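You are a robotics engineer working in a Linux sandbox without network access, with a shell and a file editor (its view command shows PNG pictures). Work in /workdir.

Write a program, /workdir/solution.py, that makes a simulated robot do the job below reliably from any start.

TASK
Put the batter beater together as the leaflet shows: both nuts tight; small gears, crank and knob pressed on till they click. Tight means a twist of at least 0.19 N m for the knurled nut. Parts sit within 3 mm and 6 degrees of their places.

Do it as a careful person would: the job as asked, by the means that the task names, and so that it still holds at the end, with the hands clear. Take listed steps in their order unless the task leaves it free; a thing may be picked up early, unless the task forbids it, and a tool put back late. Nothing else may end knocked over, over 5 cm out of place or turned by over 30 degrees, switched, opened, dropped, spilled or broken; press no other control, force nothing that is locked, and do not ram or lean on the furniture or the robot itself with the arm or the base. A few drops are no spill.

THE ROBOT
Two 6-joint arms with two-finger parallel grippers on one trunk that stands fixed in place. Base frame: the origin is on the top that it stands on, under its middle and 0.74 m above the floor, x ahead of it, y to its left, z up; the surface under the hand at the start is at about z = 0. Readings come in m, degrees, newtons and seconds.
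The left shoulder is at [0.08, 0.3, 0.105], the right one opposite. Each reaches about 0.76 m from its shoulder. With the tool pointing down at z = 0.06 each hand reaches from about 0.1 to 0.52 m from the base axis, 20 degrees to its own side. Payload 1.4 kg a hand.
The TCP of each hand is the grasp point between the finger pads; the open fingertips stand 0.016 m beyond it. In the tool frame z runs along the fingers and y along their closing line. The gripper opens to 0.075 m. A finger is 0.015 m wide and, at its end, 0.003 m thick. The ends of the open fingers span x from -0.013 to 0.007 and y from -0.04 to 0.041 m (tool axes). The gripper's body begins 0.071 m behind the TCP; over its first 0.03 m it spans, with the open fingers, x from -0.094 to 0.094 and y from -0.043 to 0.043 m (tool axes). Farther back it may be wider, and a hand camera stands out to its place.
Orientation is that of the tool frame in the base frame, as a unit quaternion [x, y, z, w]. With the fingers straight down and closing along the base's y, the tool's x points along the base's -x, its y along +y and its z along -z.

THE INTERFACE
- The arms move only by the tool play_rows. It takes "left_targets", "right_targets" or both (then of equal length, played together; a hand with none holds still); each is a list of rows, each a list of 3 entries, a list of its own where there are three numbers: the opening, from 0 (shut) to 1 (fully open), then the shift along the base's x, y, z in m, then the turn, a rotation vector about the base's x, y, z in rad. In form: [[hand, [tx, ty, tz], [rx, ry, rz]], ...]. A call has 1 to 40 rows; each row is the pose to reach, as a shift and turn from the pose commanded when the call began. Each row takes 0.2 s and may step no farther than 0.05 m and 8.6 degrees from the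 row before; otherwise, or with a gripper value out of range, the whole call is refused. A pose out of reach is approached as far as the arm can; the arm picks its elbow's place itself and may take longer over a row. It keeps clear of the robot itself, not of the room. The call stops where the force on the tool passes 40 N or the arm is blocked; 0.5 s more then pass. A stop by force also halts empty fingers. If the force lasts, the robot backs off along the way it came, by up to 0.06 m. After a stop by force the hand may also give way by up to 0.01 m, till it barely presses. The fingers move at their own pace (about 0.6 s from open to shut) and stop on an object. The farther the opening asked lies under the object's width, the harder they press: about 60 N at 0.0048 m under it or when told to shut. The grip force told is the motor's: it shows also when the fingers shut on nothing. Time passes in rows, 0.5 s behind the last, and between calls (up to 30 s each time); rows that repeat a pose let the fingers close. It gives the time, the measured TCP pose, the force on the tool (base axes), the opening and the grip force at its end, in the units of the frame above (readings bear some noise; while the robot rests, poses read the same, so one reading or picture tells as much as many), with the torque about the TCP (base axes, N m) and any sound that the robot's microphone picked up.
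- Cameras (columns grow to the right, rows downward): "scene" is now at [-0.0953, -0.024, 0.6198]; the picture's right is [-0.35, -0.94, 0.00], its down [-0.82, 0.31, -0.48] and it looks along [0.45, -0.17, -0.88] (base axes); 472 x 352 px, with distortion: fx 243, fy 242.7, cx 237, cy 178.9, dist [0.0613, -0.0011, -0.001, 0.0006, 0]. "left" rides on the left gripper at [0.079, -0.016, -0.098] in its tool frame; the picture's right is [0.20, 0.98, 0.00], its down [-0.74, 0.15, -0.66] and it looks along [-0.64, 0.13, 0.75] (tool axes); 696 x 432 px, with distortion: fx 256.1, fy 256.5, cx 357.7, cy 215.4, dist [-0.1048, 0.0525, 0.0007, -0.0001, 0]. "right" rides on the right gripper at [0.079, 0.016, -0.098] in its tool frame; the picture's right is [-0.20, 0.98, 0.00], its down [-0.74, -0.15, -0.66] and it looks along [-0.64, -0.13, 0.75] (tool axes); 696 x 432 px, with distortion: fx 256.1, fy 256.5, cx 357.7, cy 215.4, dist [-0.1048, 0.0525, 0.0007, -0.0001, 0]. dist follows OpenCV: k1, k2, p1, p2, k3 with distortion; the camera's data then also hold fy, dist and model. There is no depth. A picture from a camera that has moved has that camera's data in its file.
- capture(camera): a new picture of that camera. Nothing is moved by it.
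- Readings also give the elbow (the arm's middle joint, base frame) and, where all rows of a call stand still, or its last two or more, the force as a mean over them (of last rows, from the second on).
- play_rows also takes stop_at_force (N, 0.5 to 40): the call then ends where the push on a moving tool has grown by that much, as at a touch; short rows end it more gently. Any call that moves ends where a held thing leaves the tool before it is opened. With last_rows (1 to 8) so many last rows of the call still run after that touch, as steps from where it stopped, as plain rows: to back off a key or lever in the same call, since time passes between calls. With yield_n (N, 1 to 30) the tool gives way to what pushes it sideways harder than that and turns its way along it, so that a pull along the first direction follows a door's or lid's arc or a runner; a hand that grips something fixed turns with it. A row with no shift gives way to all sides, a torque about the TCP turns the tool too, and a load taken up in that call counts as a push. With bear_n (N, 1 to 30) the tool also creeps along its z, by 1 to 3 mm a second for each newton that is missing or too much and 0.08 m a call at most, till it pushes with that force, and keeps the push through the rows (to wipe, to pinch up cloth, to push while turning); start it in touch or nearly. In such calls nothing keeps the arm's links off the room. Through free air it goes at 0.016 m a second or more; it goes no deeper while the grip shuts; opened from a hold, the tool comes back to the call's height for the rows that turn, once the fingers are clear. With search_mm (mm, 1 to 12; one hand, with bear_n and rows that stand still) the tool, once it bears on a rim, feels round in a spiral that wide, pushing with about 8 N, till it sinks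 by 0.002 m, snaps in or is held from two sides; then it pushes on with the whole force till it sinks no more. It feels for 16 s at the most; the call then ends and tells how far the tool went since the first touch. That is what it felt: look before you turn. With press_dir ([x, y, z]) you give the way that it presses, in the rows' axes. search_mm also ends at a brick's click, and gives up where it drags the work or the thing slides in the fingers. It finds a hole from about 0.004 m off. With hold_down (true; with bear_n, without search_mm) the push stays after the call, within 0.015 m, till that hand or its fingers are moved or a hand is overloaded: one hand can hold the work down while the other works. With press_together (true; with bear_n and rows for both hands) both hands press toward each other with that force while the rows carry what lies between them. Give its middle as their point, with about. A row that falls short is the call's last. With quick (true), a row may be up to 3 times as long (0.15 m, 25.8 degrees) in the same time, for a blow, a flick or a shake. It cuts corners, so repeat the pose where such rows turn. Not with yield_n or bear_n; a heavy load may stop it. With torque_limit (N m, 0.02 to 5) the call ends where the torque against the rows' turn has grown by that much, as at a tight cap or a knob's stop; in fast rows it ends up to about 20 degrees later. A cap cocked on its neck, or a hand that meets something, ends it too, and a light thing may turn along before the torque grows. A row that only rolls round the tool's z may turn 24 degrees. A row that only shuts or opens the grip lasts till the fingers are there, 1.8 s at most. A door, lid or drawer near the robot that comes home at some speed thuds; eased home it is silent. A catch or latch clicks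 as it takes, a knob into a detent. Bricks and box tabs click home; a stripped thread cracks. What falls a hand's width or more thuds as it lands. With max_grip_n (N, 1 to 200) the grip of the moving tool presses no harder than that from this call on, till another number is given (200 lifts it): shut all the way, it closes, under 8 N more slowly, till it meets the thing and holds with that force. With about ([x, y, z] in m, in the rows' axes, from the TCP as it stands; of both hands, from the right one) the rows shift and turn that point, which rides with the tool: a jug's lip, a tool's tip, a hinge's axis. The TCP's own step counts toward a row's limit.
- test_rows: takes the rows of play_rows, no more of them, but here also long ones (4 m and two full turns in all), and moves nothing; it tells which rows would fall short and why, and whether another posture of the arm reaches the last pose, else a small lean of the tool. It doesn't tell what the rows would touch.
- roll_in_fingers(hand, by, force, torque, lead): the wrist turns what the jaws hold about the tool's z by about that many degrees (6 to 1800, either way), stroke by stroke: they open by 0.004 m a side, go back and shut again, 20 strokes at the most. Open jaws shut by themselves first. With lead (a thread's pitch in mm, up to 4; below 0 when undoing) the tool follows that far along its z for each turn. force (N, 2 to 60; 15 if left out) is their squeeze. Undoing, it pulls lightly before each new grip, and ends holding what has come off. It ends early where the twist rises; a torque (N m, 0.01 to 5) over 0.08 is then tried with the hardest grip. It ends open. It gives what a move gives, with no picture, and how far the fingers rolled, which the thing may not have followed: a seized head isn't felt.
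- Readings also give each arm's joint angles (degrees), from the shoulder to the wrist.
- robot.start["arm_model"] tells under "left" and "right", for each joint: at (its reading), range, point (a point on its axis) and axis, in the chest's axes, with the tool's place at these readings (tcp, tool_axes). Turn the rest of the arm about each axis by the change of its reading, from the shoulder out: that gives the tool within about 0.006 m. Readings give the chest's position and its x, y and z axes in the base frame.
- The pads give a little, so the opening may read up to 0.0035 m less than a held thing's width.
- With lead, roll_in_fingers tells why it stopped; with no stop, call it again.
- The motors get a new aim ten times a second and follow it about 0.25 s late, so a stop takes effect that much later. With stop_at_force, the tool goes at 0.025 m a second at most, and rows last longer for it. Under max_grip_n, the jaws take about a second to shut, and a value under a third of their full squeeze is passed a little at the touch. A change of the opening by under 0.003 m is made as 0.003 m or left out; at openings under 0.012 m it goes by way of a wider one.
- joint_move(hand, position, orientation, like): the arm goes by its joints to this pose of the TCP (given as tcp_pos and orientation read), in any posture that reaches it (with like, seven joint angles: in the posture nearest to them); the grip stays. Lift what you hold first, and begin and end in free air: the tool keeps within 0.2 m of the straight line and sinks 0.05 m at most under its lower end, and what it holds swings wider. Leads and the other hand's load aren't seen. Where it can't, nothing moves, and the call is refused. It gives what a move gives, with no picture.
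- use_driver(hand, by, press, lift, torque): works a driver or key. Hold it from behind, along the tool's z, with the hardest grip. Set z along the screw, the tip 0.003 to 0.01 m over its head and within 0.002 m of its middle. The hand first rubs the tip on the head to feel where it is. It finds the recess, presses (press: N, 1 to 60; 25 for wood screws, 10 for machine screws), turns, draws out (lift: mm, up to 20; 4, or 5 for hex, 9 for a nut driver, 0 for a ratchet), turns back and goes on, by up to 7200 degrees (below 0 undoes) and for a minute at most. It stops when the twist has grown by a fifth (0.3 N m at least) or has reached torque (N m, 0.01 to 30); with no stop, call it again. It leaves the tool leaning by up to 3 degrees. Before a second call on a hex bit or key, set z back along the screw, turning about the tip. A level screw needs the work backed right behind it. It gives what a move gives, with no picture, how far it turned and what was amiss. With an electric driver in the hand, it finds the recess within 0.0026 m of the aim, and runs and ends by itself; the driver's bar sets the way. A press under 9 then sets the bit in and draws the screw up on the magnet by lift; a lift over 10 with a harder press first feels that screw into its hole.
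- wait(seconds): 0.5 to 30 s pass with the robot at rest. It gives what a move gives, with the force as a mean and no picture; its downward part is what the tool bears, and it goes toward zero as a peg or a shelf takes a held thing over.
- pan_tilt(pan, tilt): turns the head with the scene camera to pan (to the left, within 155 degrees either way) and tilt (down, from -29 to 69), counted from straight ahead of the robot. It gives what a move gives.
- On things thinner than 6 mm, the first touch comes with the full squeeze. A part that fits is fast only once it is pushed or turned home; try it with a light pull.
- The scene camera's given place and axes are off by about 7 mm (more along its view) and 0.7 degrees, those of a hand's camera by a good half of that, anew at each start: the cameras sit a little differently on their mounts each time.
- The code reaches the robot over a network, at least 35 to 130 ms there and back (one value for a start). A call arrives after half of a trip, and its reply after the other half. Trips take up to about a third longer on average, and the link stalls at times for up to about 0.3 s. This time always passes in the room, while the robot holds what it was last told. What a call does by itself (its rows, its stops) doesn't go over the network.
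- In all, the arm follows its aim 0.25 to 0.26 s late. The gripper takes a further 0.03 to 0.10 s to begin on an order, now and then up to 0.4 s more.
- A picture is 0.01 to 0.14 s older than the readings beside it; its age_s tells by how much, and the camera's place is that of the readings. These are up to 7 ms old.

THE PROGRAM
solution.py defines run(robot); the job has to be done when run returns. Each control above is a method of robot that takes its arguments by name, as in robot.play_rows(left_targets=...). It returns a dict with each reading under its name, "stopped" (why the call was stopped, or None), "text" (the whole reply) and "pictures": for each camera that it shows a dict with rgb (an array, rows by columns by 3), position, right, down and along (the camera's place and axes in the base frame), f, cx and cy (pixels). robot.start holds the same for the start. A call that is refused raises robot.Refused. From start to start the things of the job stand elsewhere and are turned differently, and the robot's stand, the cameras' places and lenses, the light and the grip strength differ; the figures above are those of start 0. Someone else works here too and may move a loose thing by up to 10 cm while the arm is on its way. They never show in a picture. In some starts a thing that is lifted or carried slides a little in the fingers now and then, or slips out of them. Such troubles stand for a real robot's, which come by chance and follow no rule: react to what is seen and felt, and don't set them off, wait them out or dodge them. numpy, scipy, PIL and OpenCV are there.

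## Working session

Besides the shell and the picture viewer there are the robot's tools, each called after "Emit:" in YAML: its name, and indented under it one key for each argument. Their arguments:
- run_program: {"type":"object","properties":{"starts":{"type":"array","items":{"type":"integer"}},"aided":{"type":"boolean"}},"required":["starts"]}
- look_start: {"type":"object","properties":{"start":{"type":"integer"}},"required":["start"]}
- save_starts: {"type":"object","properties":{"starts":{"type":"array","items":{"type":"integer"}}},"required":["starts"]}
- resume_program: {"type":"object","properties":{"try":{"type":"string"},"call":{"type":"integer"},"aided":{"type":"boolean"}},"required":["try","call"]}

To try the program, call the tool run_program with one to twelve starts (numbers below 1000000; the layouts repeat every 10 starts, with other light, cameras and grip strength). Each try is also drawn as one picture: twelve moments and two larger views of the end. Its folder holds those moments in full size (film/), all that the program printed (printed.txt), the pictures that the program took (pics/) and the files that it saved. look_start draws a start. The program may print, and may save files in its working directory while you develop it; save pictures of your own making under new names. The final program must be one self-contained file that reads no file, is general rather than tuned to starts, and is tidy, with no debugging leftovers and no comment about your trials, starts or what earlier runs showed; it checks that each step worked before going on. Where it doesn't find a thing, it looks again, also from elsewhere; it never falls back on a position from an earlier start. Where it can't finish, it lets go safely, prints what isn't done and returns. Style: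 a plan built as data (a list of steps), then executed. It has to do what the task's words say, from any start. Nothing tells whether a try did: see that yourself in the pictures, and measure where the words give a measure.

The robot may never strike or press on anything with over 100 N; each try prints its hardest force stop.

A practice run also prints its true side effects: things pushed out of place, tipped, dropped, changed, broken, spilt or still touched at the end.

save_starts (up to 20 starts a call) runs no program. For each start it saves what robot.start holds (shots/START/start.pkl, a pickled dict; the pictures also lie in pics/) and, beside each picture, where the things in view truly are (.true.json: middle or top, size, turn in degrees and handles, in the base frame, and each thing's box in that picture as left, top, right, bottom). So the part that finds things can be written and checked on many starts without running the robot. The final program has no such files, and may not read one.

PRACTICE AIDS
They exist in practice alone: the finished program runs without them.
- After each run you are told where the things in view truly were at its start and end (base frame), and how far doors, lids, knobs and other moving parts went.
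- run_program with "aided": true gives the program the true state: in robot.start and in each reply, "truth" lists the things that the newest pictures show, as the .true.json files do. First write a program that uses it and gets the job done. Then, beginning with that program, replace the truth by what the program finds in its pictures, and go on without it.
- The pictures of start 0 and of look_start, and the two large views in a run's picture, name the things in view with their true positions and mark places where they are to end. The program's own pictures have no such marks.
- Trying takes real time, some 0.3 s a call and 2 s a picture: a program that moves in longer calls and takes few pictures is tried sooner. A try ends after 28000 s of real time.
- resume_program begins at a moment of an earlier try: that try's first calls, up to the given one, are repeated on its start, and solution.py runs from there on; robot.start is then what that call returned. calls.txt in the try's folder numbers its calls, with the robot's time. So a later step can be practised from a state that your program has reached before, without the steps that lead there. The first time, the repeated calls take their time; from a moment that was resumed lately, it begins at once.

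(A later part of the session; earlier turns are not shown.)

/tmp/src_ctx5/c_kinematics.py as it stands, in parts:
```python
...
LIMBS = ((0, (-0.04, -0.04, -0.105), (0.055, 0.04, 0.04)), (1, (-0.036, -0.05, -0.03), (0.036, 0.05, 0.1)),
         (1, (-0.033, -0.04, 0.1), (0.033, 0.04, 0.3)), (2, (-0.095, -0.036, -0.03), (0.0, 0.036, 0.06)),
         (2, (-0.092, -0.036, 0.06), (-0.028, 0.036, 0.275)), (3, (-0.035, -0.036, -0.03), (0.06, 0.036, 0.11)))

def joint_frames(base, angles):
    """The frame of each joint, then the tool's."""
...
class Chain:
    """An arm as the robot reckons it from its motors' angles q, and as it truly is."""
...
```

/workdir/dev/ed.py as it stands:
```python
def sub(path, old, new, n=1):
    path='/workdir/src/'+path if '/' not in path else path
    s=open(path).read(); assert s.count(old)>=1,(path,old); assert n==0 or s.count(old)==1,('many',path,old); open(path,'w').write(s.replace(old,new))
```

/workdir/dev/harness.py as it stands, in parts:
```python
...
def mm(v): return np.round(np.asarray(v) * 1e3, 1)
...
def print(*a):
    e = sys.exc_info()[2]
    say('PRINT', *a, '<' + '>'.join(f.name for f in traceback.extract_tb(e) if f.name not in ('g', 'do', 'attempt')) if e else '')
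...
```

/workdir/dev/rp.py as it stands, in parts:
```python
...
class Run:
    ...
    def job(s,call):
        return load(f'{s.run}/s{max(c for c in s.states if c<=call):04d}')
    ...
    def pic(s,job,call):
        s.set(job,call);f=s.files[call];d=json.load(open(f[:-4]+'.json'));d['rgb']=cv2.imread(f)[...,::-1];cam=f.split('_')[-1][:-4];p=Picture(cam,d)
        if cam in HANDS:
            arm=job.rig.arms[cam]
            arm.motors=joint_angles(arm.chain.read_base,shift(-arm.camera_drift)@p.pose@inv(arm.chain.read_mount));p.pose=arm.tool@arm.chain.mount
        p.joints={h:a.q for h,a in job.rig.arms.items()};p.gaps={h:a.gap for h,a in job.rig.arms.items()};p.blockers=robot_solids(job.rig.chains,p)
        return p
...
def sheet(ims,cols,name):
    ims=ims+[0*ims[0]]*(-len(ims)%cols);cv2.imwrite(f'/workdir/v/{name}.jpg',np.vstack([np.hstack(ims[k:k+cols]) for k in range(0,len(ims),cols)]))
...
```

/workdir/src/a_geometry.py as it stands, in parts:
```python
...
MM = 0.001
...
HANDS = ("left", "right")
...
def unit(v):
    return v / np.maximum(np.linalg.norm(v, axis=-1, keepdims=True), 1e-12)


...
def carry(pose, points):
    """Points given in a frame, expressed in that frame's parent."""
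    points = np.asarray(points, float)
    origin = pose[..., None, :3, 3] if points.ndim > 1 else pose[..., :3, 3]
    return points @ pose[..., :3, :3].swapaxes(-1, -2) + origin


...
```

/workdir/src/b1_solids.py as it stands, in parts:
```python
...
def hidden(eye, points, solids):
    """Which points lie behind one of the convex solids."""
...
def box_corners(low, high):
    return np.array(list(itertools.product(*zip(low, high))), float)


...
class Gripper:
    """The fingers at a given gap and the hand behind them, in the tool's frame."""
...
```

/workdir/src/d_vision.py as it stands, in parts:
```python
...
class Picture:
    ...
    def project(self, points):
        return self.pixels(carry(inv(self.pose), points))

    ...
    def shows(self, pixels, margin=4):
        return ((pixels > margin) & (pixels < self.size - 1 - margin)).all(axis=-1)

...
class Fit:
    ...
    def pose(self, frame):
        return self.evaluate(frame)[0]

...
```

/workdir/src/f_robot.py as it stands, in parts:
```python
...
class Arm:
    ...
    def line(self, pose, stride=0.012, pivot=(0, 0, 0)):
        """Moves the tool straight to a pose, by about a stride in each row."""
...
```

```bash
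cd /workdir; cat > dev/rulefit.py <<'EOF'
from rule import *
from scipy.optimize import least_squares
def frames(h,q):
    F=joint_frames(Chain(h).read_base,q);return F
def segd(a0,a1,b0,b1):
    u,v,w=a1-a0,b1-b0,a0-b0;dot=lambda x,y:(x*y).sum(-1)
    a,b,c,d,e=dot(u,u)+1e-12,dot(u,v),dot(v,v)+1e-12,dot(u,w),dot(v,w)
    s=np.clip((b*e-c*d)/(a*c-b*b+1e-14),0,1);t=np.clip((b*s+e)/c,0,1);s=np.clip((b*t-d)/a,0,1)
    return np.linalg.norm(w+s[...,None]*u-t[...,None]*v,axis=-1)
def place(F,links,caps):
    R=F[:,links,:3,:3];o=F[:,links,:3,3]
    return np.einsum('nkij,kj->nki',R,caps[:,:3])+o,np.einsum('nkij,kj->nki',R,caps[:,3:6])+o
oth=lambda h:'left' if h=='right' else 'right'
def stack(S): return np.array([frames(h,a) for h,a,b in S]),np.array([frames(oth(h),b) for h,a,b in S])
def pair(FA,FB,links,caps,full=False):
    a0,a1=place(FA,links,caps);b0,b1=place(FB,links,caps)
    d=segd(a0[:,:,None],a1[:,:,None],b0[:,None],b1[:,None])-caps[:,6,None]-caps[:,6]
    return d if full else d.min((1,2))
if __name__=='__main__':
    FA,FB=stack([(h,a,b) for w,h,a,b,*_ in B if w==' arm']);GA,GB=stack([(h,a,b) for m,h,a,b in FREE if m!='body'])
    links=[0,1,2,3,6,6,6]
    c0=np.array([(0,0,-100,0,0,0,50),(0,0,0,0,0,264,50),(-30,0,0,-60,0,245,50),(0,0,0,0,0,74,55),(-44,0,-180,-44,0,-100,55),(-70,0,-85,0,0,-85,45),(-20,0,-50,0,0,0,25)],float)*MM
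    def res(x):
        c=x.reshape(-1,7);return np.r_[pair(FA,FB,links,c),np.minimum(pair(GA,GB,links,c),0),.03*(x-c0.ravel())]/MM
    r=least_squares(res,c0.ravel(),loss='soft_l1',f_scale=3,x_scale=.01,max_nfev=40);c=r.x.reshape(-1,7)
    print(np.c_[links,mm(c)]);e=pair(FA,FB,links,c);print(mm(np.percentile(e,[0,1,10,25,50,75,90,99,100])))
    d=pair(FA,FB,links,c,True);k=d.reshape(len(d),-1).argmin(1);print(np.bincount(np.r_[k//len(links),k%len(links)]))
    pickle.dump((links,c),open('/tmp/caps.pkl','wb'))
EOF
time dev/py dev/rulefit.py
```

```text
Traceback (most recent call last):
  File "/workdir/dev/rulefit.py", line 25, in <module>
    r=least_squares(res,c0.ravel(),loss='soft_l1',f_scale=3,x_scale=.01,max_nfev=40);c=r.x.reshape(-1,7)
  File "/workdir/dev/rulefit.py", line 24, in res
    c=x.reshape(-1,7);return np.r_[pair(FA,FB,links,c),np.minimum(pair(GA,GB,links,c),0),.03*(x-c0.ravel())]/MM
                                   ~~~~^^^^^^^^^^^^^^^
  File "/workdir/dev/rulefit.py", line 16, in pair
    a0,a1=place(FA,links,caps);b0,b1=place(FB,links,caps)
          ~~~~~^^^^^^^^^^^^^^^
  File "/workdir/dev/rulefit.py", line 12, in place
    return np.einsum('nkij,kj->nki',R,caps[:,:3])+o,np.einsum('nkij,kj->nki',R,caps[:,3:6])+o
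           ~~~~~~~~~~~~~~~~~~~~~~~~~~~~~~~~~~~~~~^~
ValueError: operands could not be broadcast together with shapes (1233,7,3) (7,1233,3) 

real	0m1.814s
user	0m1.533s
sys	0m0.113s
```

```bash
cd /workdir; sed -i 's/R=F\[:,links,:3,:3\];o=F\[:,links,:3,3\]/R=F[:,links][...,:3,:3];o=F[:,links][...,:3,3]/' dev/rulefit.py; time dev/py dev/rulefit.py
```

```text
[[   0.  -121.6  -16.6   24.   117.4  202.1  -12.5    7.3]
 [   1.   -25.5  -32.8  -11.5   23.4   48.3  320.4   34.8]
 [   2.   -40.7  -41.1  -43.7  -61.1    2.5  256.8   46.5]
 [   3.   -65.5   -1.    81.8  -66.     1.8   49.8   34. ]
 [   6.   -20.3  -21.9 -179.1  -88.7   62.4  -55.9    6.3]
 [   6.   -93.8  -55.8  -57.9   97.5   15.4 -115.8    4.9]
 [   6.     4.7  -54.4    7.4   -5.6   64.1  -10.7    5.4]]
[-36.4 -25.1  -9.3  -4.5   0.8   6.8  14.6  30.5  42.3]
[ 52 222 416 687 284 409 396]
real	0m36.297s
user	0m30.542s
sys	0m5.007s
```

```bash
cd /workdir; cat > dev/armview.py <<'EOF'
from rp import *
def draw(p,job,h,k=2.6,size=520):
    ch=job.rig.chains[h];F=ch.frames(p.joints[h]);c=p.project(carry(F[3],[0,0,.07]));k=size/(.36*p.focal[0]/np.linalg.norm(F[4][:3,3]-p.pose[:3,3]));x0,y0=c-size/2/k
    i=cv2.warpAffine(np.ascontiguousarray(p.rgb[...,::-1]),np.array([[k,0,-x0*k],[0,k,-y0*k]]),(size,size),flags=cv2.INTER_CUBIC);i=(255*(i/255.)**.55).astype(np.uint8)
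    for link,lo,hi in list(LIMBS[4:])+[(6,*b) for b in Gripper.BODY+Gripper.CAMERA]:
        C=box_corners(lo,hi);px=(p.project(carry(F[link],C))-[x0,y0])*k
        for a in range(8):
            for b in (1,2,4):
                if not a&b: cv2.line(i,tuple(px[a].astype(int)),tuple(px[a|b].astype(int)),{2:(255,128,0),3:(0,255,0),6:(0,160,255)}[link],1,cv2.LINE_AA)
    return i
if __name__=='__main__':
    c=[]
    for s in (10,17,12):
        r=Run(f'024_start{s}');job=r.job(60)
        for call in list(r.files)[20::2]:
            p=r.pic(job,call)
            for h in HANDS:
                if h==p.camera:continue
                F=job.rig.chains[h].frames(p.joints[h]);v=p.pose[:3,3]-F[4][:3,3]
                if p.shows(p.project(carry(F[3],np.array([(-.1,0,.07),(.1,0,.07),(0,0,-.03)]))),10).all(): c.append((abs(unit(v)@F[3][:3,1])-np.linalg.norm(v),abs(unit(v)@F[3][:3,0])-np.linalg.norm(v),p,job,h))
    c.sort(key=lambda e:-e[0]);ims=[draw(*e[2:]) for e in c[:12:3]];c.sort(key=lambda e:-e[1]);ims+=[draw(*e[2:]) for e in c[:6:3]]
    sheet(ims,3,'a')
EOF
dev/py dev/armview.py
```

```text
(no output)
```

View /workdir/v/a.jpg

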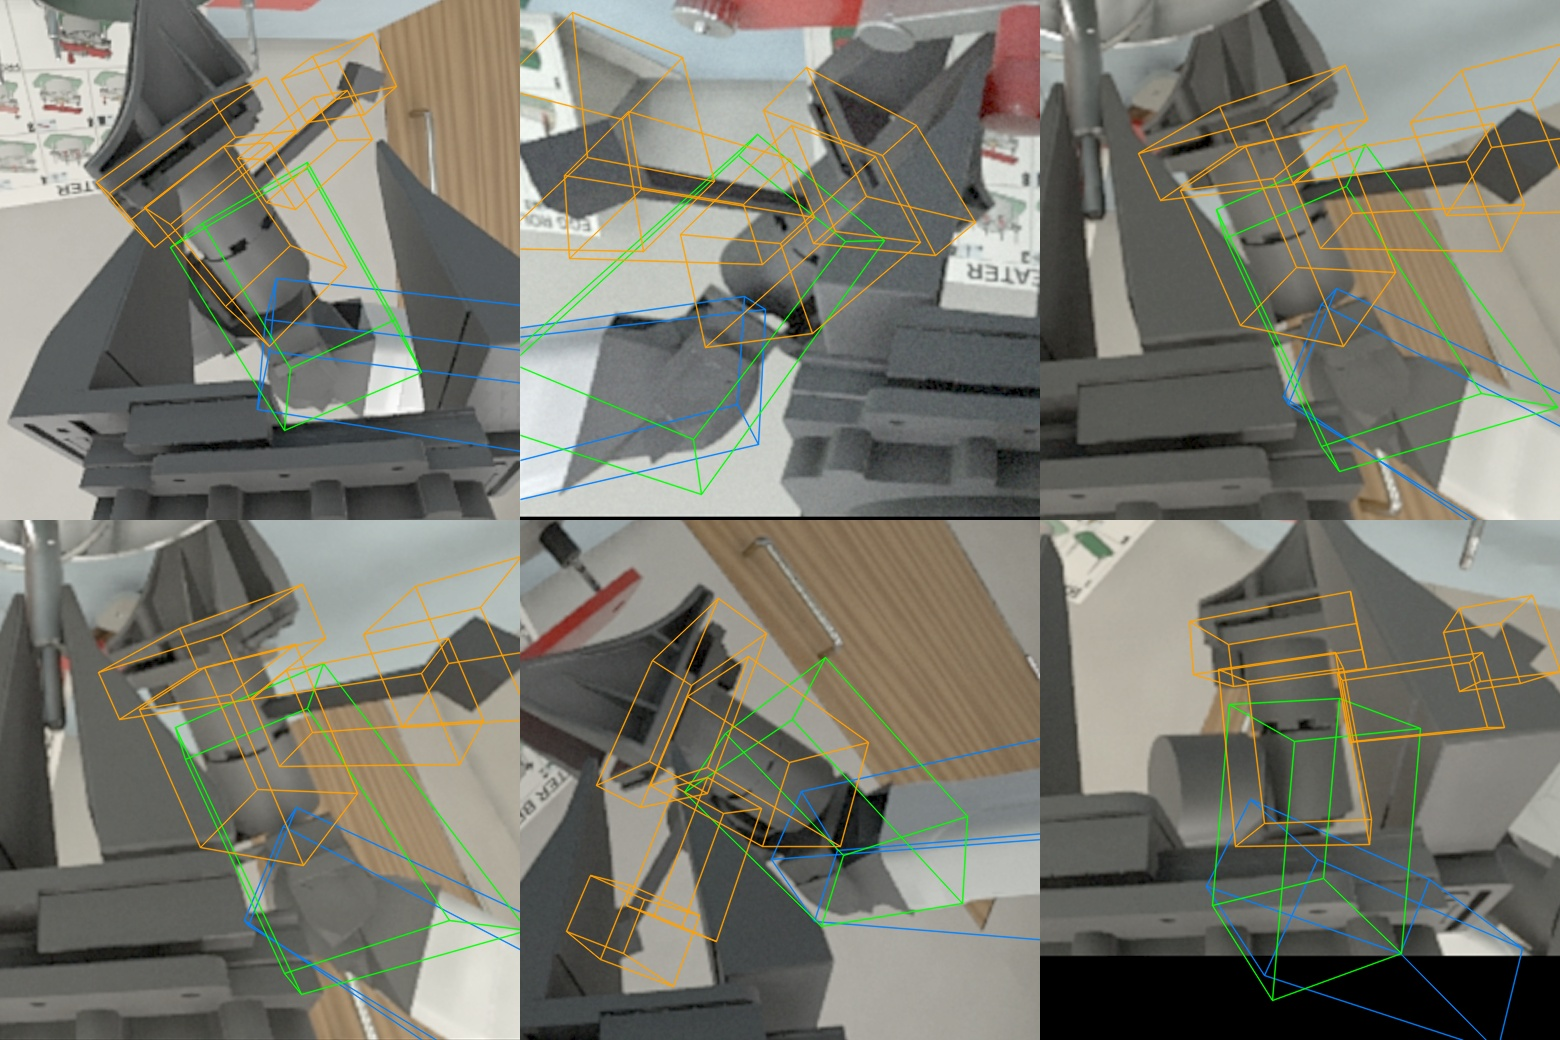

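```bash
cd /workdir; cat > /tmp/a.py <<'EOF'
from armview import *
c=[]
for s in (10,17,12,13):
    r=Run(f'024_start{s}');job=r.job(60)
    for call in list(r.files)[:23]+list(r.files)[23:330:3]:
        p=r.pic(job,call)
        for h in HANDS:
            if h==p.camera:continue
            F=job.rig.chains[h].frames(p.joints[h]);v=p.pose[:3,3]-F[4][:3,3];pts=carry(F[3],np.array([(-.11,0,.04),(-.11,0,.11),(.05,0,.07),(-.05,0,-.03)]))
            own=p.blockers[:8] if p.camera=='left' else p.blockers[15:23]
            if p.shows(p.project(pts),10).all() and not hidden(p.pose[:3,3],pts,own).any(): c.append((abs(unit(v)@F[3][:3,1])-np.linalg.norm(v),abs(unit(v)@F[3][:3,2])-np.linalg.norm(v),p,job,h))
print(len(c));c.sort(key=lambda e:-e[0]);ims=[draw(*e[2:]) for e in c[:20:5]];c.sort(key=lambda e:-e[1]);ims+=[draw(*e[2:]) for e in c[:6:3]]
sheet(ims,3,'a')
EOF
dev/py - <<'EOF'
from ed import sub
sub('c_kinematics.py','(3, (-0.035, -0.036, -0.03), (0.06, 0.036, 0.11)))','(3, (-0.095, -0.032, 0.04), (-0.025, 0.032, 0.106)),\n         (3, (-0.05, -0.04, -0.03), (0.03, 0.04, 0.045)))')
EOF
dev/py /tmp/a.py
```

```text
3
```

View /workdir/v/a.jpg

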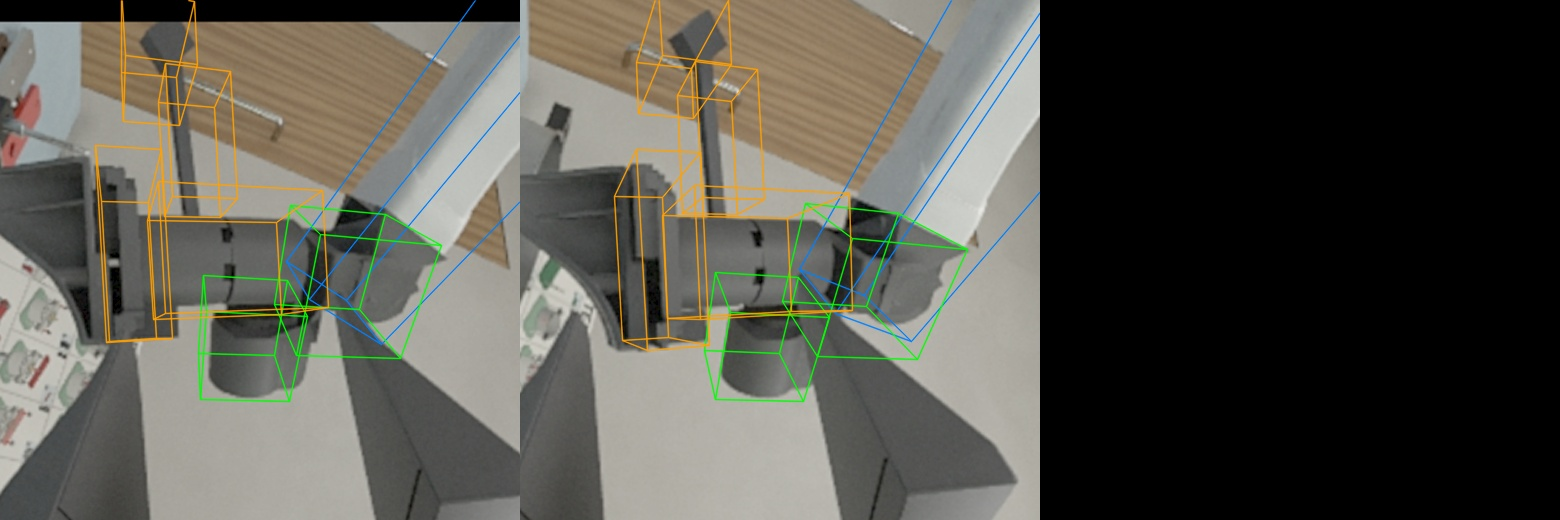

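```bash
cd /workdir; wc -l src/*
```

```text
    93 src/a_geometry.py
   255 src/b1_solids.py
    80 src/b2_shapes.py
   145 src/c_kinematics.py
   254 src/d_vision.py
   139 src/e_calibration.py
   217 src/f_robot.py
   181 src/g_room.py
   223 src/h_finding.py
   212 src/i_planning.py
    88 src/j_looking.py
   467 src/k_job.py
    45 src/l_plan.py
  2399 total
```

```bash
cd /workdir; cat src/k_job.py
```

```text
# ---------------------------------------------------------------- doing the job

PARKED = (-60, -35, 105, 75, 0, 0)
SURVEY = ((45, 31, 60, 80, 57, -108), (72, -40, 129, 83, 54, -99), (41, 6, 77, 76, 2, -107), (-51, -18, 97, 74, 20, -81),
          (61, 3, 66, 83, -5, 95), (4, -22, 126, 17, -59, 107), (-50, 35, 55, 66, -51, 108), (-28, 14, 78, 85, -60, 76),
          (-62, 0, 100, 71, -48, 101), (-67, -23, 106, 84, -19, 111))
FEELING = [np.array([(0, 0, -6), (0, 0, -8)] + [(x, y, -7) for x, y in offsets]) * MM
           for offsets in ([], [(3, 0), (-3, 0), (0, 3), (0, -3)], [(4, 4), (-4, -4), (-4, 4), (4, -4)])]
LOOKOUTS = ((0.2, 0.05), (0.42, 0.05), (0.45, 0.28), (0.42, 0.48), (0.22, 0.45), (0.3, 0.25))
RING = carry(turns(2, np.arange(8) * np.pi / 4), X)
THREAD, PITCH, HOME = 7 * MM, 1 * MM, 2.2 * MM
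TIGHT = 0.36
HARDEST = 200
TRIES = 7


class NoWay(Trouble):
    """An arm cannot get to where it is wanted."""


class Lost(Trouble):
    """A thing is not where it was thought to be."""

    def __init__(self, thing):
        super().__init__(f"the {thing.kind} is not where it was")
        self.thing = thing


class Job:
    """Carries out the steps of a plan.

    built holds the parts that are done, by their steps' names; threaded is a part that is on its pins but not yet home;
    lost are the things that have to be looked for again.
    """

    def __init__(self, robot):
        self.rig = Rig(robot)
        self.room, self.arms = Room(self.rig), list(self.rig.arms.values())
        self.built, self.threaded, self.lost = {}, None, []

    # ---- moving

    def go(self, arm, *goals):
        """Takes an arm to the first of some joint vectors to which there is a way."""
        space = self.room.space(arm)
        for space.apart, goal in itertools.product(ARMS_APART * np.arange(1, 4), goals):
            path = space.way(goal)
            if path is not None and arm.follows(path):
                return arm.move(path)
        raise NoWay(f"the {arm.hand} arm finds no way")

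    def park(self, *arms):
        for arm in sorted(arms, key=lambda arm: -arm.tool[2, 3]):
            if np.abs(arm.q - arm.mirrored(PARKED)).max() > 5 * DEG:
                self.go(arm, arm.mirrored(PARKED))

    # ---- finding things

    def survey(self):
        """Looks round with all cameras, calibrates the arms and finds the things."""
        rig, room, pictures = self.rig, self.room, []
        for arm in self.arms:
            arm.move([arm.q - 28 * DEG * SHOULDER])
        self.park(*self.arms)
        for arm in self.arms:
            for degrees in SURVEY:
                path = room.space(arm).way(arm.mirrored(degrees))
                if path is not None:
                    arm.move(path)
                    pictures.append(rig.capture(arm.hand))
            self.park(arm)
        pictures += self.head_pictures()
        room.unseen, room.far_side = 0, 0.72
        calibration = Calibration(rig.chains, pictures)
        calibration.by_landmarks()
        Search(room, pictures).find(["stand"])
        if not room.lacks("stand"):
            calibration.level_by(room.first("stand"))
        for kinds in (LARGE, SMALL, SMALL):
            if any(map(room.lacks, kinds)):
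                Search(room, pictures).find(kinds)
                calibration.by_things(room.things)
        room.clutter = Search(room, pictures).clutter(calibration.landmarks.points([picture.pose for picture in pictures]))

    def head_pictures(self):
        for pan, tilt in ((-28, 58), (28, 58), (0, 55)):
            self.rig.call("pan_tilt", pan=pan, tilt=tilt)
            yield self.rig.capture("scene")

    def look_for(self, kinds, near=()):
        """Looks for missing things from new viewpoints: closely round some places, and over the whole table."""
        room, pictures = self.room, []
        self.park(*self.arms)
        room.unseen = max(SHAPES[kind].height for kind in kinds) + (0.05 if "stand" in kinds else 0)
        try:
            for arm in self.arms:
                spots = [((x, arm.chain.side * y, 0), 0.3) for x, y in LOOKOUTS] + [(place, 0.19) for place in near] * 3
                for number, (spot, distance) in enumerate(spots):
                    eyes = [picture.pose[:3, 3] for picture in pictures[-1 - number % 2:]]
                    views = viewpoints(room.space(arm), spot * (X + Y) + 0.4 * distance * RING, [], eyes, (distance, distance + 0.12), (45, 85))
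                    with contextlib.suppress(NoWay):
                        self.go(arm, *views[:3])
                        pictures.append(self.rig.capture(arm.hand))
                self.park(arm)
        finally:
            room.unseen = 0
        for some in (LARGE, SMALL):
            Search(room, pictures).find([kind for kind in some if kind in kinds])

    def find_things(self, needed):
        """Finds again what was lost, and makes sure of the stand and of a loose thing of the kind that is needed."""
        room, stand = self.room, self.built.get("stand")
        gone = self.lost + (list(self.built.values()) if stand in self.lost else [])
        room.things = [thing for thing in room.things if thing not in gone]
        room.missed += [copy.copy(thing) for thing in self.lost]
        for look in range(3):
            kinds = [kind for kind in LOOKS if room.lacks(kind) > sum(thing.kind == kind and thing.base is not None for thing in gone)]
            urgent = room.lacks("stand") or not room.loose(needed)
            if kinds and (urgent or not look and (self.lost or not stand)):
                self.look_for(kinds, [thing.middle for thing in self.lost])
        if room.lacks("stand"):
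            raise Trouble("the stand was not found")
        self.built["stand"], self.lost = room.first("stand"), []
        if stand in gone:
            found = self.built["stand"]
            found.pose = min(found.pose @ turns(2, [0, np.pi]), key=lambda pose: angle_between(pose[:3, 0], stand.pose[:3, 0]))
            for thing in list(self.built.values())[1:]:
                thing.base = found if thing.base is stand else thing.base
                thing.pose = thing.base.pose @ thing.seat
                room.things.append(thing)
        if not room.loose(needed):
            raise Trouble(f"no {needed} was found")

    def watch(self, watcher, step, rise):
        """Brings an arm's camera to where it sees a step's pins at some height, also past what the other arm holds."""
        arm, seat = self.rig.other(watcher), self.seat(step)
        tips = carry(shift(rise * Z) @ seat, step.holes)
        points = (tips[:, None, None] + 0.009 * RING[:, None] + np.array([-0.009, 0.004])[:, None] * Z).reshape(-1, 3)
        solids = [moved_solids(other.shape.solids, other.pose) for other in self.built.values()]
        solids.append(moved_solids(gripper(arm.gap).solids, arm.tool))
        space = self.room.space(watcher, besides=arm.load and carry(arm.tool @ arm.load.grip, arm.load.shape.sparse))
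        if arm.load:
            solids.append(moved_solids(arm.load.shape.solids, arm.tool @ arm.load.grip))
            sweep = arm.chain.reach(np.array([shift(height * Z) @ seat @ inv(arm.load.grip) for height in (0, step.travel + 0.03)]))
            space.robot = np.vstack([space.robot] + [bulk(arm, q) for q in sweep if slack(q) > 0])
        near = 0.09 + 0.6 * np.ptp(tips, axis=0).max()
        self.go(watcher, *viewpoints(space, points, solids, [arm.eye], (near, near + 0.14), (12, 70))[:6])

    def seat(self, step):
        return self.built[step.on].pose @ step.seat

    def glance(self, pictures, focus):
        """Some pictures, fitted to the beater as far as it is built."""
        glance = Glance(self.rig, pictures, focus)
        glance.add_built(list(self.built.values()))
        return glance

    def pictures(self, *arms):
        return [self.rig.capture(arm.hand) for arm in arms]

    def held(self, arm, glance, doubt):
        """Finds in a glance how a part lies in the fingers; looks wider if it seems to have slid."""
        thing, fits = arm.load, []
        if not arm.holds():
            raise Lost(thing)
        for doubt, handicap in ((doubt, 0), (5, 0.12), (10, 0.2)):
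            fit = glance.copy()
            fit.add_held(arm, doubt)
            fits.append((fit.locate(thing) - handicap, fit))
            if fits[-1][0] > 0.75:
                break
        clearness, fit = max(fits, key=lambda entry: entry[0])
        if clearness < 0.2:
            raise Lost(thing)
        thing.grip = inv(arm.tool) @ fit.where(thing, arm)
        return fit

    def sight(self, arm, step):
        """Looks at a held part and its pins; gives its seat as the arm has to take it."""
        glance = self.glance(self.pictures(*self.arms), carry(arm.tool @ arm.load.grip, step.holes))
        glance = self.held(arm, glance, 1.5)
        if max(glance.clearness(thing) for thing in self.built.values() if thing.kind in LARGE) < 0.45:
            raise Lost(self.built["stand"])
        glance.update(self.built.values())
        return glance.where(self.built[step.on], arm) @ step.seat

    def gauge(self, step, pictures, heights, play):
        """Finds the threaded part near one of some heights above its seat; gives its true height and the glance."""
        thing, base, fits = self.threaded, self.built[step.on], []
        glance = self.glance(pictures, carry(self.seat(step), step.holes))
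        for height in heights:
            fit = glance.copy()
            fit.add(thing, fit.frames[base] + [step.seat @ shift(height * Z)], np.eye(4), np.array([MM, MM, 2.5 * MM, DEG, DEG, DEG]) * play)
            fits.append((fit.locate(thing), fit))
        clearness, fit = max(fits, key=lambda entry: entry[0])
        if clearness < 0.5:
            raise Lost(thing)
        fit.update([thing, *self.built.values()])
        return (inv(fit.where(base) @ step.seat) @ thing.pose)[2, 3], fit

    def is_home(self, step):
        """Whether the threaded part is down on its seat; looks from other sides too if it does not show."""
        thing = self.threaded
        heights = np.arange(0, np.clip(thing.pose[2, 3] - self.seat(step)[2, 3], 0, step.travel) + 4 * MM, 7 * MM)
        for watcher in (None, *self.arms):
            with contextlib.suppress(Lost, NoWay):
                if watcher:
                    self.watch(watcher, step, thing.shape.height)
                    heights = np.arange(0, step.travel, 7 * MM)
                return self.gauge(step, self.pictures(*self.arms), heights, 1.4)[0] < HOME
        self.threaded = None
        raise Lost(thing)

    # ---- handling parts

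    def take(self, way, thing):
        """Goes over a thing, looks at it and shuts the fingers on it."""
        arm, grasp = way.arm, way.grasp
        self.park(self.rig.other(arm))
        thing.pose, arm.grasp = thing.pose @ way.relabel, grasp
        space = self.room.space(arm, [thing], alone=True)
        q = arm.chain.solve(thing.pose @ grasp.pose)[None]
        gaps = grasp.span + np.array([14, 11, 8, 6]) * MM
        spare = np.array([space.margins(q, gap)[1, 0] for gap in gaps])
        arm.set_gap(min(gaps[spare >= min(spare[-1], 4 * MM) - 0.5 * MM][0], WIDEST))
        self.go(arm, arm.chain.reach(shift(ABOVE * Z) @ thing.pose @ grasp.pose))
        glance = Glance(self.rig, self.pictures(arm), carry(thing.pose @ grasp.pose, [grasp.touch]))
        if thing is self.threaded:
            glance.add_built(list(self.built.values()))
        glance.add_lying(thing, 3 * MM)
        if glance.locate(thing) < 0.55:
            raise Lost(thing)
        thing.pose, pose = glance.where(thing), glance.where(thing, arm)
        arm.line(shift(1.5 * HOVER * Z) @ pose @ grasp.pose)
        arm.poise(pose @ grasp.pose, grasp.touch[None], 1.2 * MM)
        arm.dip(grasp.touch, carry(pose @ grasp.pose, grasp.touch)[2], 3)
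        arm.set_gap(0, max_grip_n=HARDEST)
        grip = inv(arm.tool) @ pose
        if not arm.holds():
            arm.set_gap(max(grasp.span, arm.gap) + 8 * MM)
            arm.line(shift(ABOVE * Z) @ arm.tool)
            raise Lost(thing)
        thing.grip = shift((grasp.touch - carry(grip @ grasp.pose, grasp.touch)) * Y) @ grip
        arm.load, arm.bias = thing, np.zeros(6)

    def lift(self, arm):
        """Lifts what an arm has taken, and looks how it lies in the fingers."""
        arm.line(shift(ABOVE * Z) @ arm.tool)
        self.held(arm, Glance(self.rig, self.pictures(arm), carry(arm.tool, [arm.grasp.touch])), 2)

    def let_go(self, arm):
        """Takes the strain off an arm, opens its fingers and lifts it clear."""
        thing = arm.load
        with contextlib.suppress(Trouble):
            arm.push(arm.grasp.touch, -2 * Z)
        arm.load, arm.bias, thing.grip, thing.pose = None, np.zeros(6), None, arm.tool @ thing.grip
        arm.set_gap(max(arm.grasp.span, arm.gap) + 9 * MM)
        arm.line(shift(ABOVE * Z) @ arm.tool)

    def put_down(self, arm, pose):
        thing = arm.load
        self.go(arm, arm.chain.reach(shift(ABOVE * Z) @ pose @ inv(thing.grip)))
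        arm.line(shift(4 * MM * Z) @ pose @ inv(thing.grip))
        arm.line(shift(-2.5 * MM * Z) @ pose @ inv(thing.grip), 2 * MM)
        self.let_go(arm)
        thing.pose = pose

    def free_hands(self):
        """Leaves a threaded part on its pins and puts any other back where it was; notes one that has slipped out."""
        for arm in (arm for arm in self.arms if arm.load):
            thing = arm.load
            if thing is self.threaded:
                self.let_go(arm)
            elif arm.holds():
                with contextlib.suppress(Trouble):
                    arm.line(shift(0.02 * Z) @ arm.tool)
                self.put_down(arm, thing.pose)
            else:
                self.lost = list({*self.lost, thing})
                with contextlib.suppress(Trouble):
                    self.let_go(arm)

    def fetch(self, step):
        """Takes up the part for a step in a grasp that suits its seat, putting it down in between if need be."""
        things = self.room.loose(step.kind)
        for _ in range(4):
            way, thing = min(((plan_carry(self.room, thing, step, self.seat(step)), thing) for thing in things),
                             key=lambda option: option[0].cost)
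            if np.isinf(way.cost):
                break
            self.take(way, thing)
            self.lift(way.arm)
            if way.last:
                return way.arm
            self.put_down(way.arm, way.end)
            things = [thing]
        raise Lost(thing)

    def retake(self, step):
        """Takes hold again of the part that is on its pins but not home."""
        way = plan_hold(self.room, self.threaded, step)
        if np.isinf(way.cost):
            raise Trouble(f"the {step.name} cannot be taken again")
        self.take(way, self.threaded)
        with contextlib.suppress(NoWay):
            self.watch(self.rig.other(way.arm), step, step.travel)
        return way.arm

    # ---- putting parts on

    def height(self, arm, step, seat):
        """How far a held part's holes are above where they belong."""
        return np.max((carry(arm.tool @ arm.load.grip, step.holes) - carry(seat, step.holes))[:, 2])

    def astray(self, arm, step, seat):
        """How far a held part's holes are beside the lines of their pins."""
        return np.linalg.norm((carry(arm.tool @ arm.load.grip, step.holes) - carry(seat, step.holes))[:, :2], axis=1).max()

    def thread(self, arm, step):
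        """Brings a held part's holes onto the tips of their pins; gives its seat as the arm has to take it."""
        thing, middle = arm.load, step.holes.mean(axis=0)
        over = shift((step.travel + 1.5 * HOVER) * Z)
        self.go(arm, arm.chain.reach(over @ self.seat(step) @ inv(thing.grip), carry(thing.grip, middle)))
        self.watch(self.rig.other(arm), step, step.travel)
        for feeling in FEELING:
            for look in range(3):
                seat = self.sight(arm, step)
                pose, holes = shift((step.travel - 1 * MM) * Z) @ seat @ inv(thing.grip), carry(thing.grip, step.holes)
                if look and arm.miss(pose, holes) < 1.3 * MM:
                    break
                arm.poise(pose, holes, 0.9 * MM)
            pivot = carry(thing.grip, middle)
            arm.dip(pivot, carry(seat, middle)[2] + step.travel - 8 * MM)
            for offset in feeling:
                if self.height(arm, step, seat) < step.travel - step.bite:
                    break
                arm.rub(shift(offset) @ pose, pivot)
            if self.height(arm, step, seat) < step.travel - step.bite and self.astray(arm, step, seat) < 4.5 * MM:
                return seat
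            arm.line(over @ seat @ inv(thing.grip), pivot=pivot)
        raise Trouble(f"the {step.name} does not go onto its pins")

    def lower(self, arm, step, seat):
        """Slides a held part down its pins till it rests, and rubs it on where it catches."""
        grip, catches = arm.load.grip, 0
        pivot, height = carry(grip, step.holes.mean(axis=0)), self.height(arm, step, seat)
        while height > 2.5 * MM:
            aim = max(height - 22 * MM, -5 * MM)
            arm.line(shift(aim * Z) @ seat @ inv(grip), 5 * MM, pivot)
            height = self.height(arm, step, seat)
            while height > aim + 7.5 * MM:
                if catches == 6:
                    return
                catches += 1
                depth = (5 if step.twist else 3 + 2.5 * catches) * MM
                arm.rub(shift((height - depth) * Z) @ seat @ inv(grip), pivot, step.twist * (-1) ** catches)
                height, before = self.height(arm, step, seat), height
                if height < before - 2.5 * MM:
                    break

    def press(self, arm, step, seat):
        """Presses a held part down harder and harder till it clicks."""
        hole = carry(arm.load.grip, step.holes[0])
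        for force in (6, 11, 16, 21, 26, 30, 33, 36, 39, 39, 39):
            arm.push(hole, -force * Z)
            if "snap" in self.rig.heard or "click" in self.rig.heard:
                return
            if arm.force > 34:
                break
        raise Trouble(f"the {step.name} does not click")

    def stroke(self, arm, seat):
        """The angles through which an arm can turn what it holds clockwise on a seat."""
        angles, space = np.arange(0, 211, 7.5) * DEG, self.room.space(arm)
        poses = seat @ turns(2, -angles) @ arm.grasp.pose
        free = np.min([space.clearance(arm.chain.solve(shift(rise * Z) @ poses)) for rise in (0, THREAD)], axis=0) > 0
        return angles[:max(np.argmin(np.r_[free[4:], False]) + 4, 5)]

    def screw(self, arm, step, seat):
        """Runs a nut down stroke by stroke, looking at it before each, and tightens it."""
        thing, grasp, snug = arm.load, arm.grasp, False
        height, before = min(self.height(arm, step, seat), THREAD), np.inf
        arm.line(shift((height - 1 * MM) * Z) @ seat @ inv(thing.grip), 5 * MM, grasp.touch)
        self.park(self.rig.other(arm))
        angles = self.stroke(arm, seat)
        for _ in range(int(2 * THREAD / PITCH * 2 * np.pi / angles[-1])):
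            arm.set_gap(grasp.span + 11 * MM)
            path = arm.chain.reach(shift(height * Z) @ seat @ turns(2, -angles) @ grasp.pose, grasp.touch)
            arm.move(path[np.abs(path - arm.q).sum(axis=1).argmin()::-2], quick=True)
            height, glance = self.gauge(step, self.pictures(arm), [height], 0.5)
            seat = glance.where(self.built[step.on], arm) @ step.seat
            poses = shift(height * Z) @ seat @ turns(2, -angles) @ grasp.pose
            arm.line(poses[0], pivot=grasp.touch)
            poses[:, 2, 3] -= np.minimum(angles / (30 * DEG), 1) * 2 * MM
            path = arm.chain.reach(poses[1:], grasp.touch)
            if height < HOME and (snug or height > before - 0.1 * MM):
                if self.tighten(arm, path):
                    return
            else:
                snug = not self.run_down(arm, path)
            before, height = height, max(height - PITCH * angles[-1] / (2 * np.pi), 0)
        raise Trouble(f"the {step.name} does not get tight")

    def run_down(self, arm, path):
        """Turns a nut with a grip so light that it would slip before it did harm; tells whether it ran freely."""
        arm.set_gap(0, max_grip_n=15)
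        try:
            arm.move(path, torque_limit=0.15)
        except Stopped:
            return False
        return arm.twist < 0.2

    def tighten(self, arm, path):
        """Turns a nut a little at a time with the hardest grip; tells whether the twist got high enough."""
        arm.set_gap(0, max_grip_n=HARDEST)
        twists = [0]
        for q in path:
            arm.move([q])
            twists.append(arm.twist)
            if np.mean(twists[-2:]) > TIGHT:
                return True
        return False

    # ---- whole steps

    def fasten(self, arm, step, seat):
        self.threaded = arm.load
        {None: self.lower, "press": self.press, "screw": self.screw}[step.fastening](arm, step, seat)
        self.let_go(arm)

    def attempt(self, step):
        """One go at a step, from wherever the last one has left its part."""
        if not self.threaded:
            arm, self.rig.heard = self.fetch(step), ""
            self.fasten(arm, step, self.thread(arm, step))
        elif not self.is_home(step) or step.fastening:
            arm = self.retake(step)
            self.fasten(arm, step, self.sight(arm, step))
        if not self.is_home(step):
            raise Trouble(f"the {step.name} is not down on its seat")
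        thing, self.threaded = self.threaded, None
        thing.base, thing.seat, self.built[step.name] = self.built[step.on], step.seat, thing

    def do(self, step):
        """Tries a step till it is seen to be done."""
        for _ in range(TRIES):
            for arm in self.arms:
                arm.grasp = arm.load and arm.grasp
            try:
                self.free_hands()
                self.find_things(step.kind)
                return self.attempt(step)
            except (Trouble, ValueError) as trouble:
                print(f"{step.name}: {trouble}")
                if isinstance(trouble, Lost) and trouble.thing is not self.threaded:
                    self.lost = list({*self.lost, trouble.thing})
                for arm in (arm for arm in self.arms if arm.grasp):
                    PARTS[step.kind].distrust(arm.grasp)
        raise Trouble(f"the {step.name} could not be put on")

    def finish(self):
        """Empties the hands and takes them away from the work."""
        for action in (self.free_hands, *(functools.partial(self.park, arm) for arm in self.arms * 2)):
            with contextlib.suppress(Trouble, ValueError):
                action()
```

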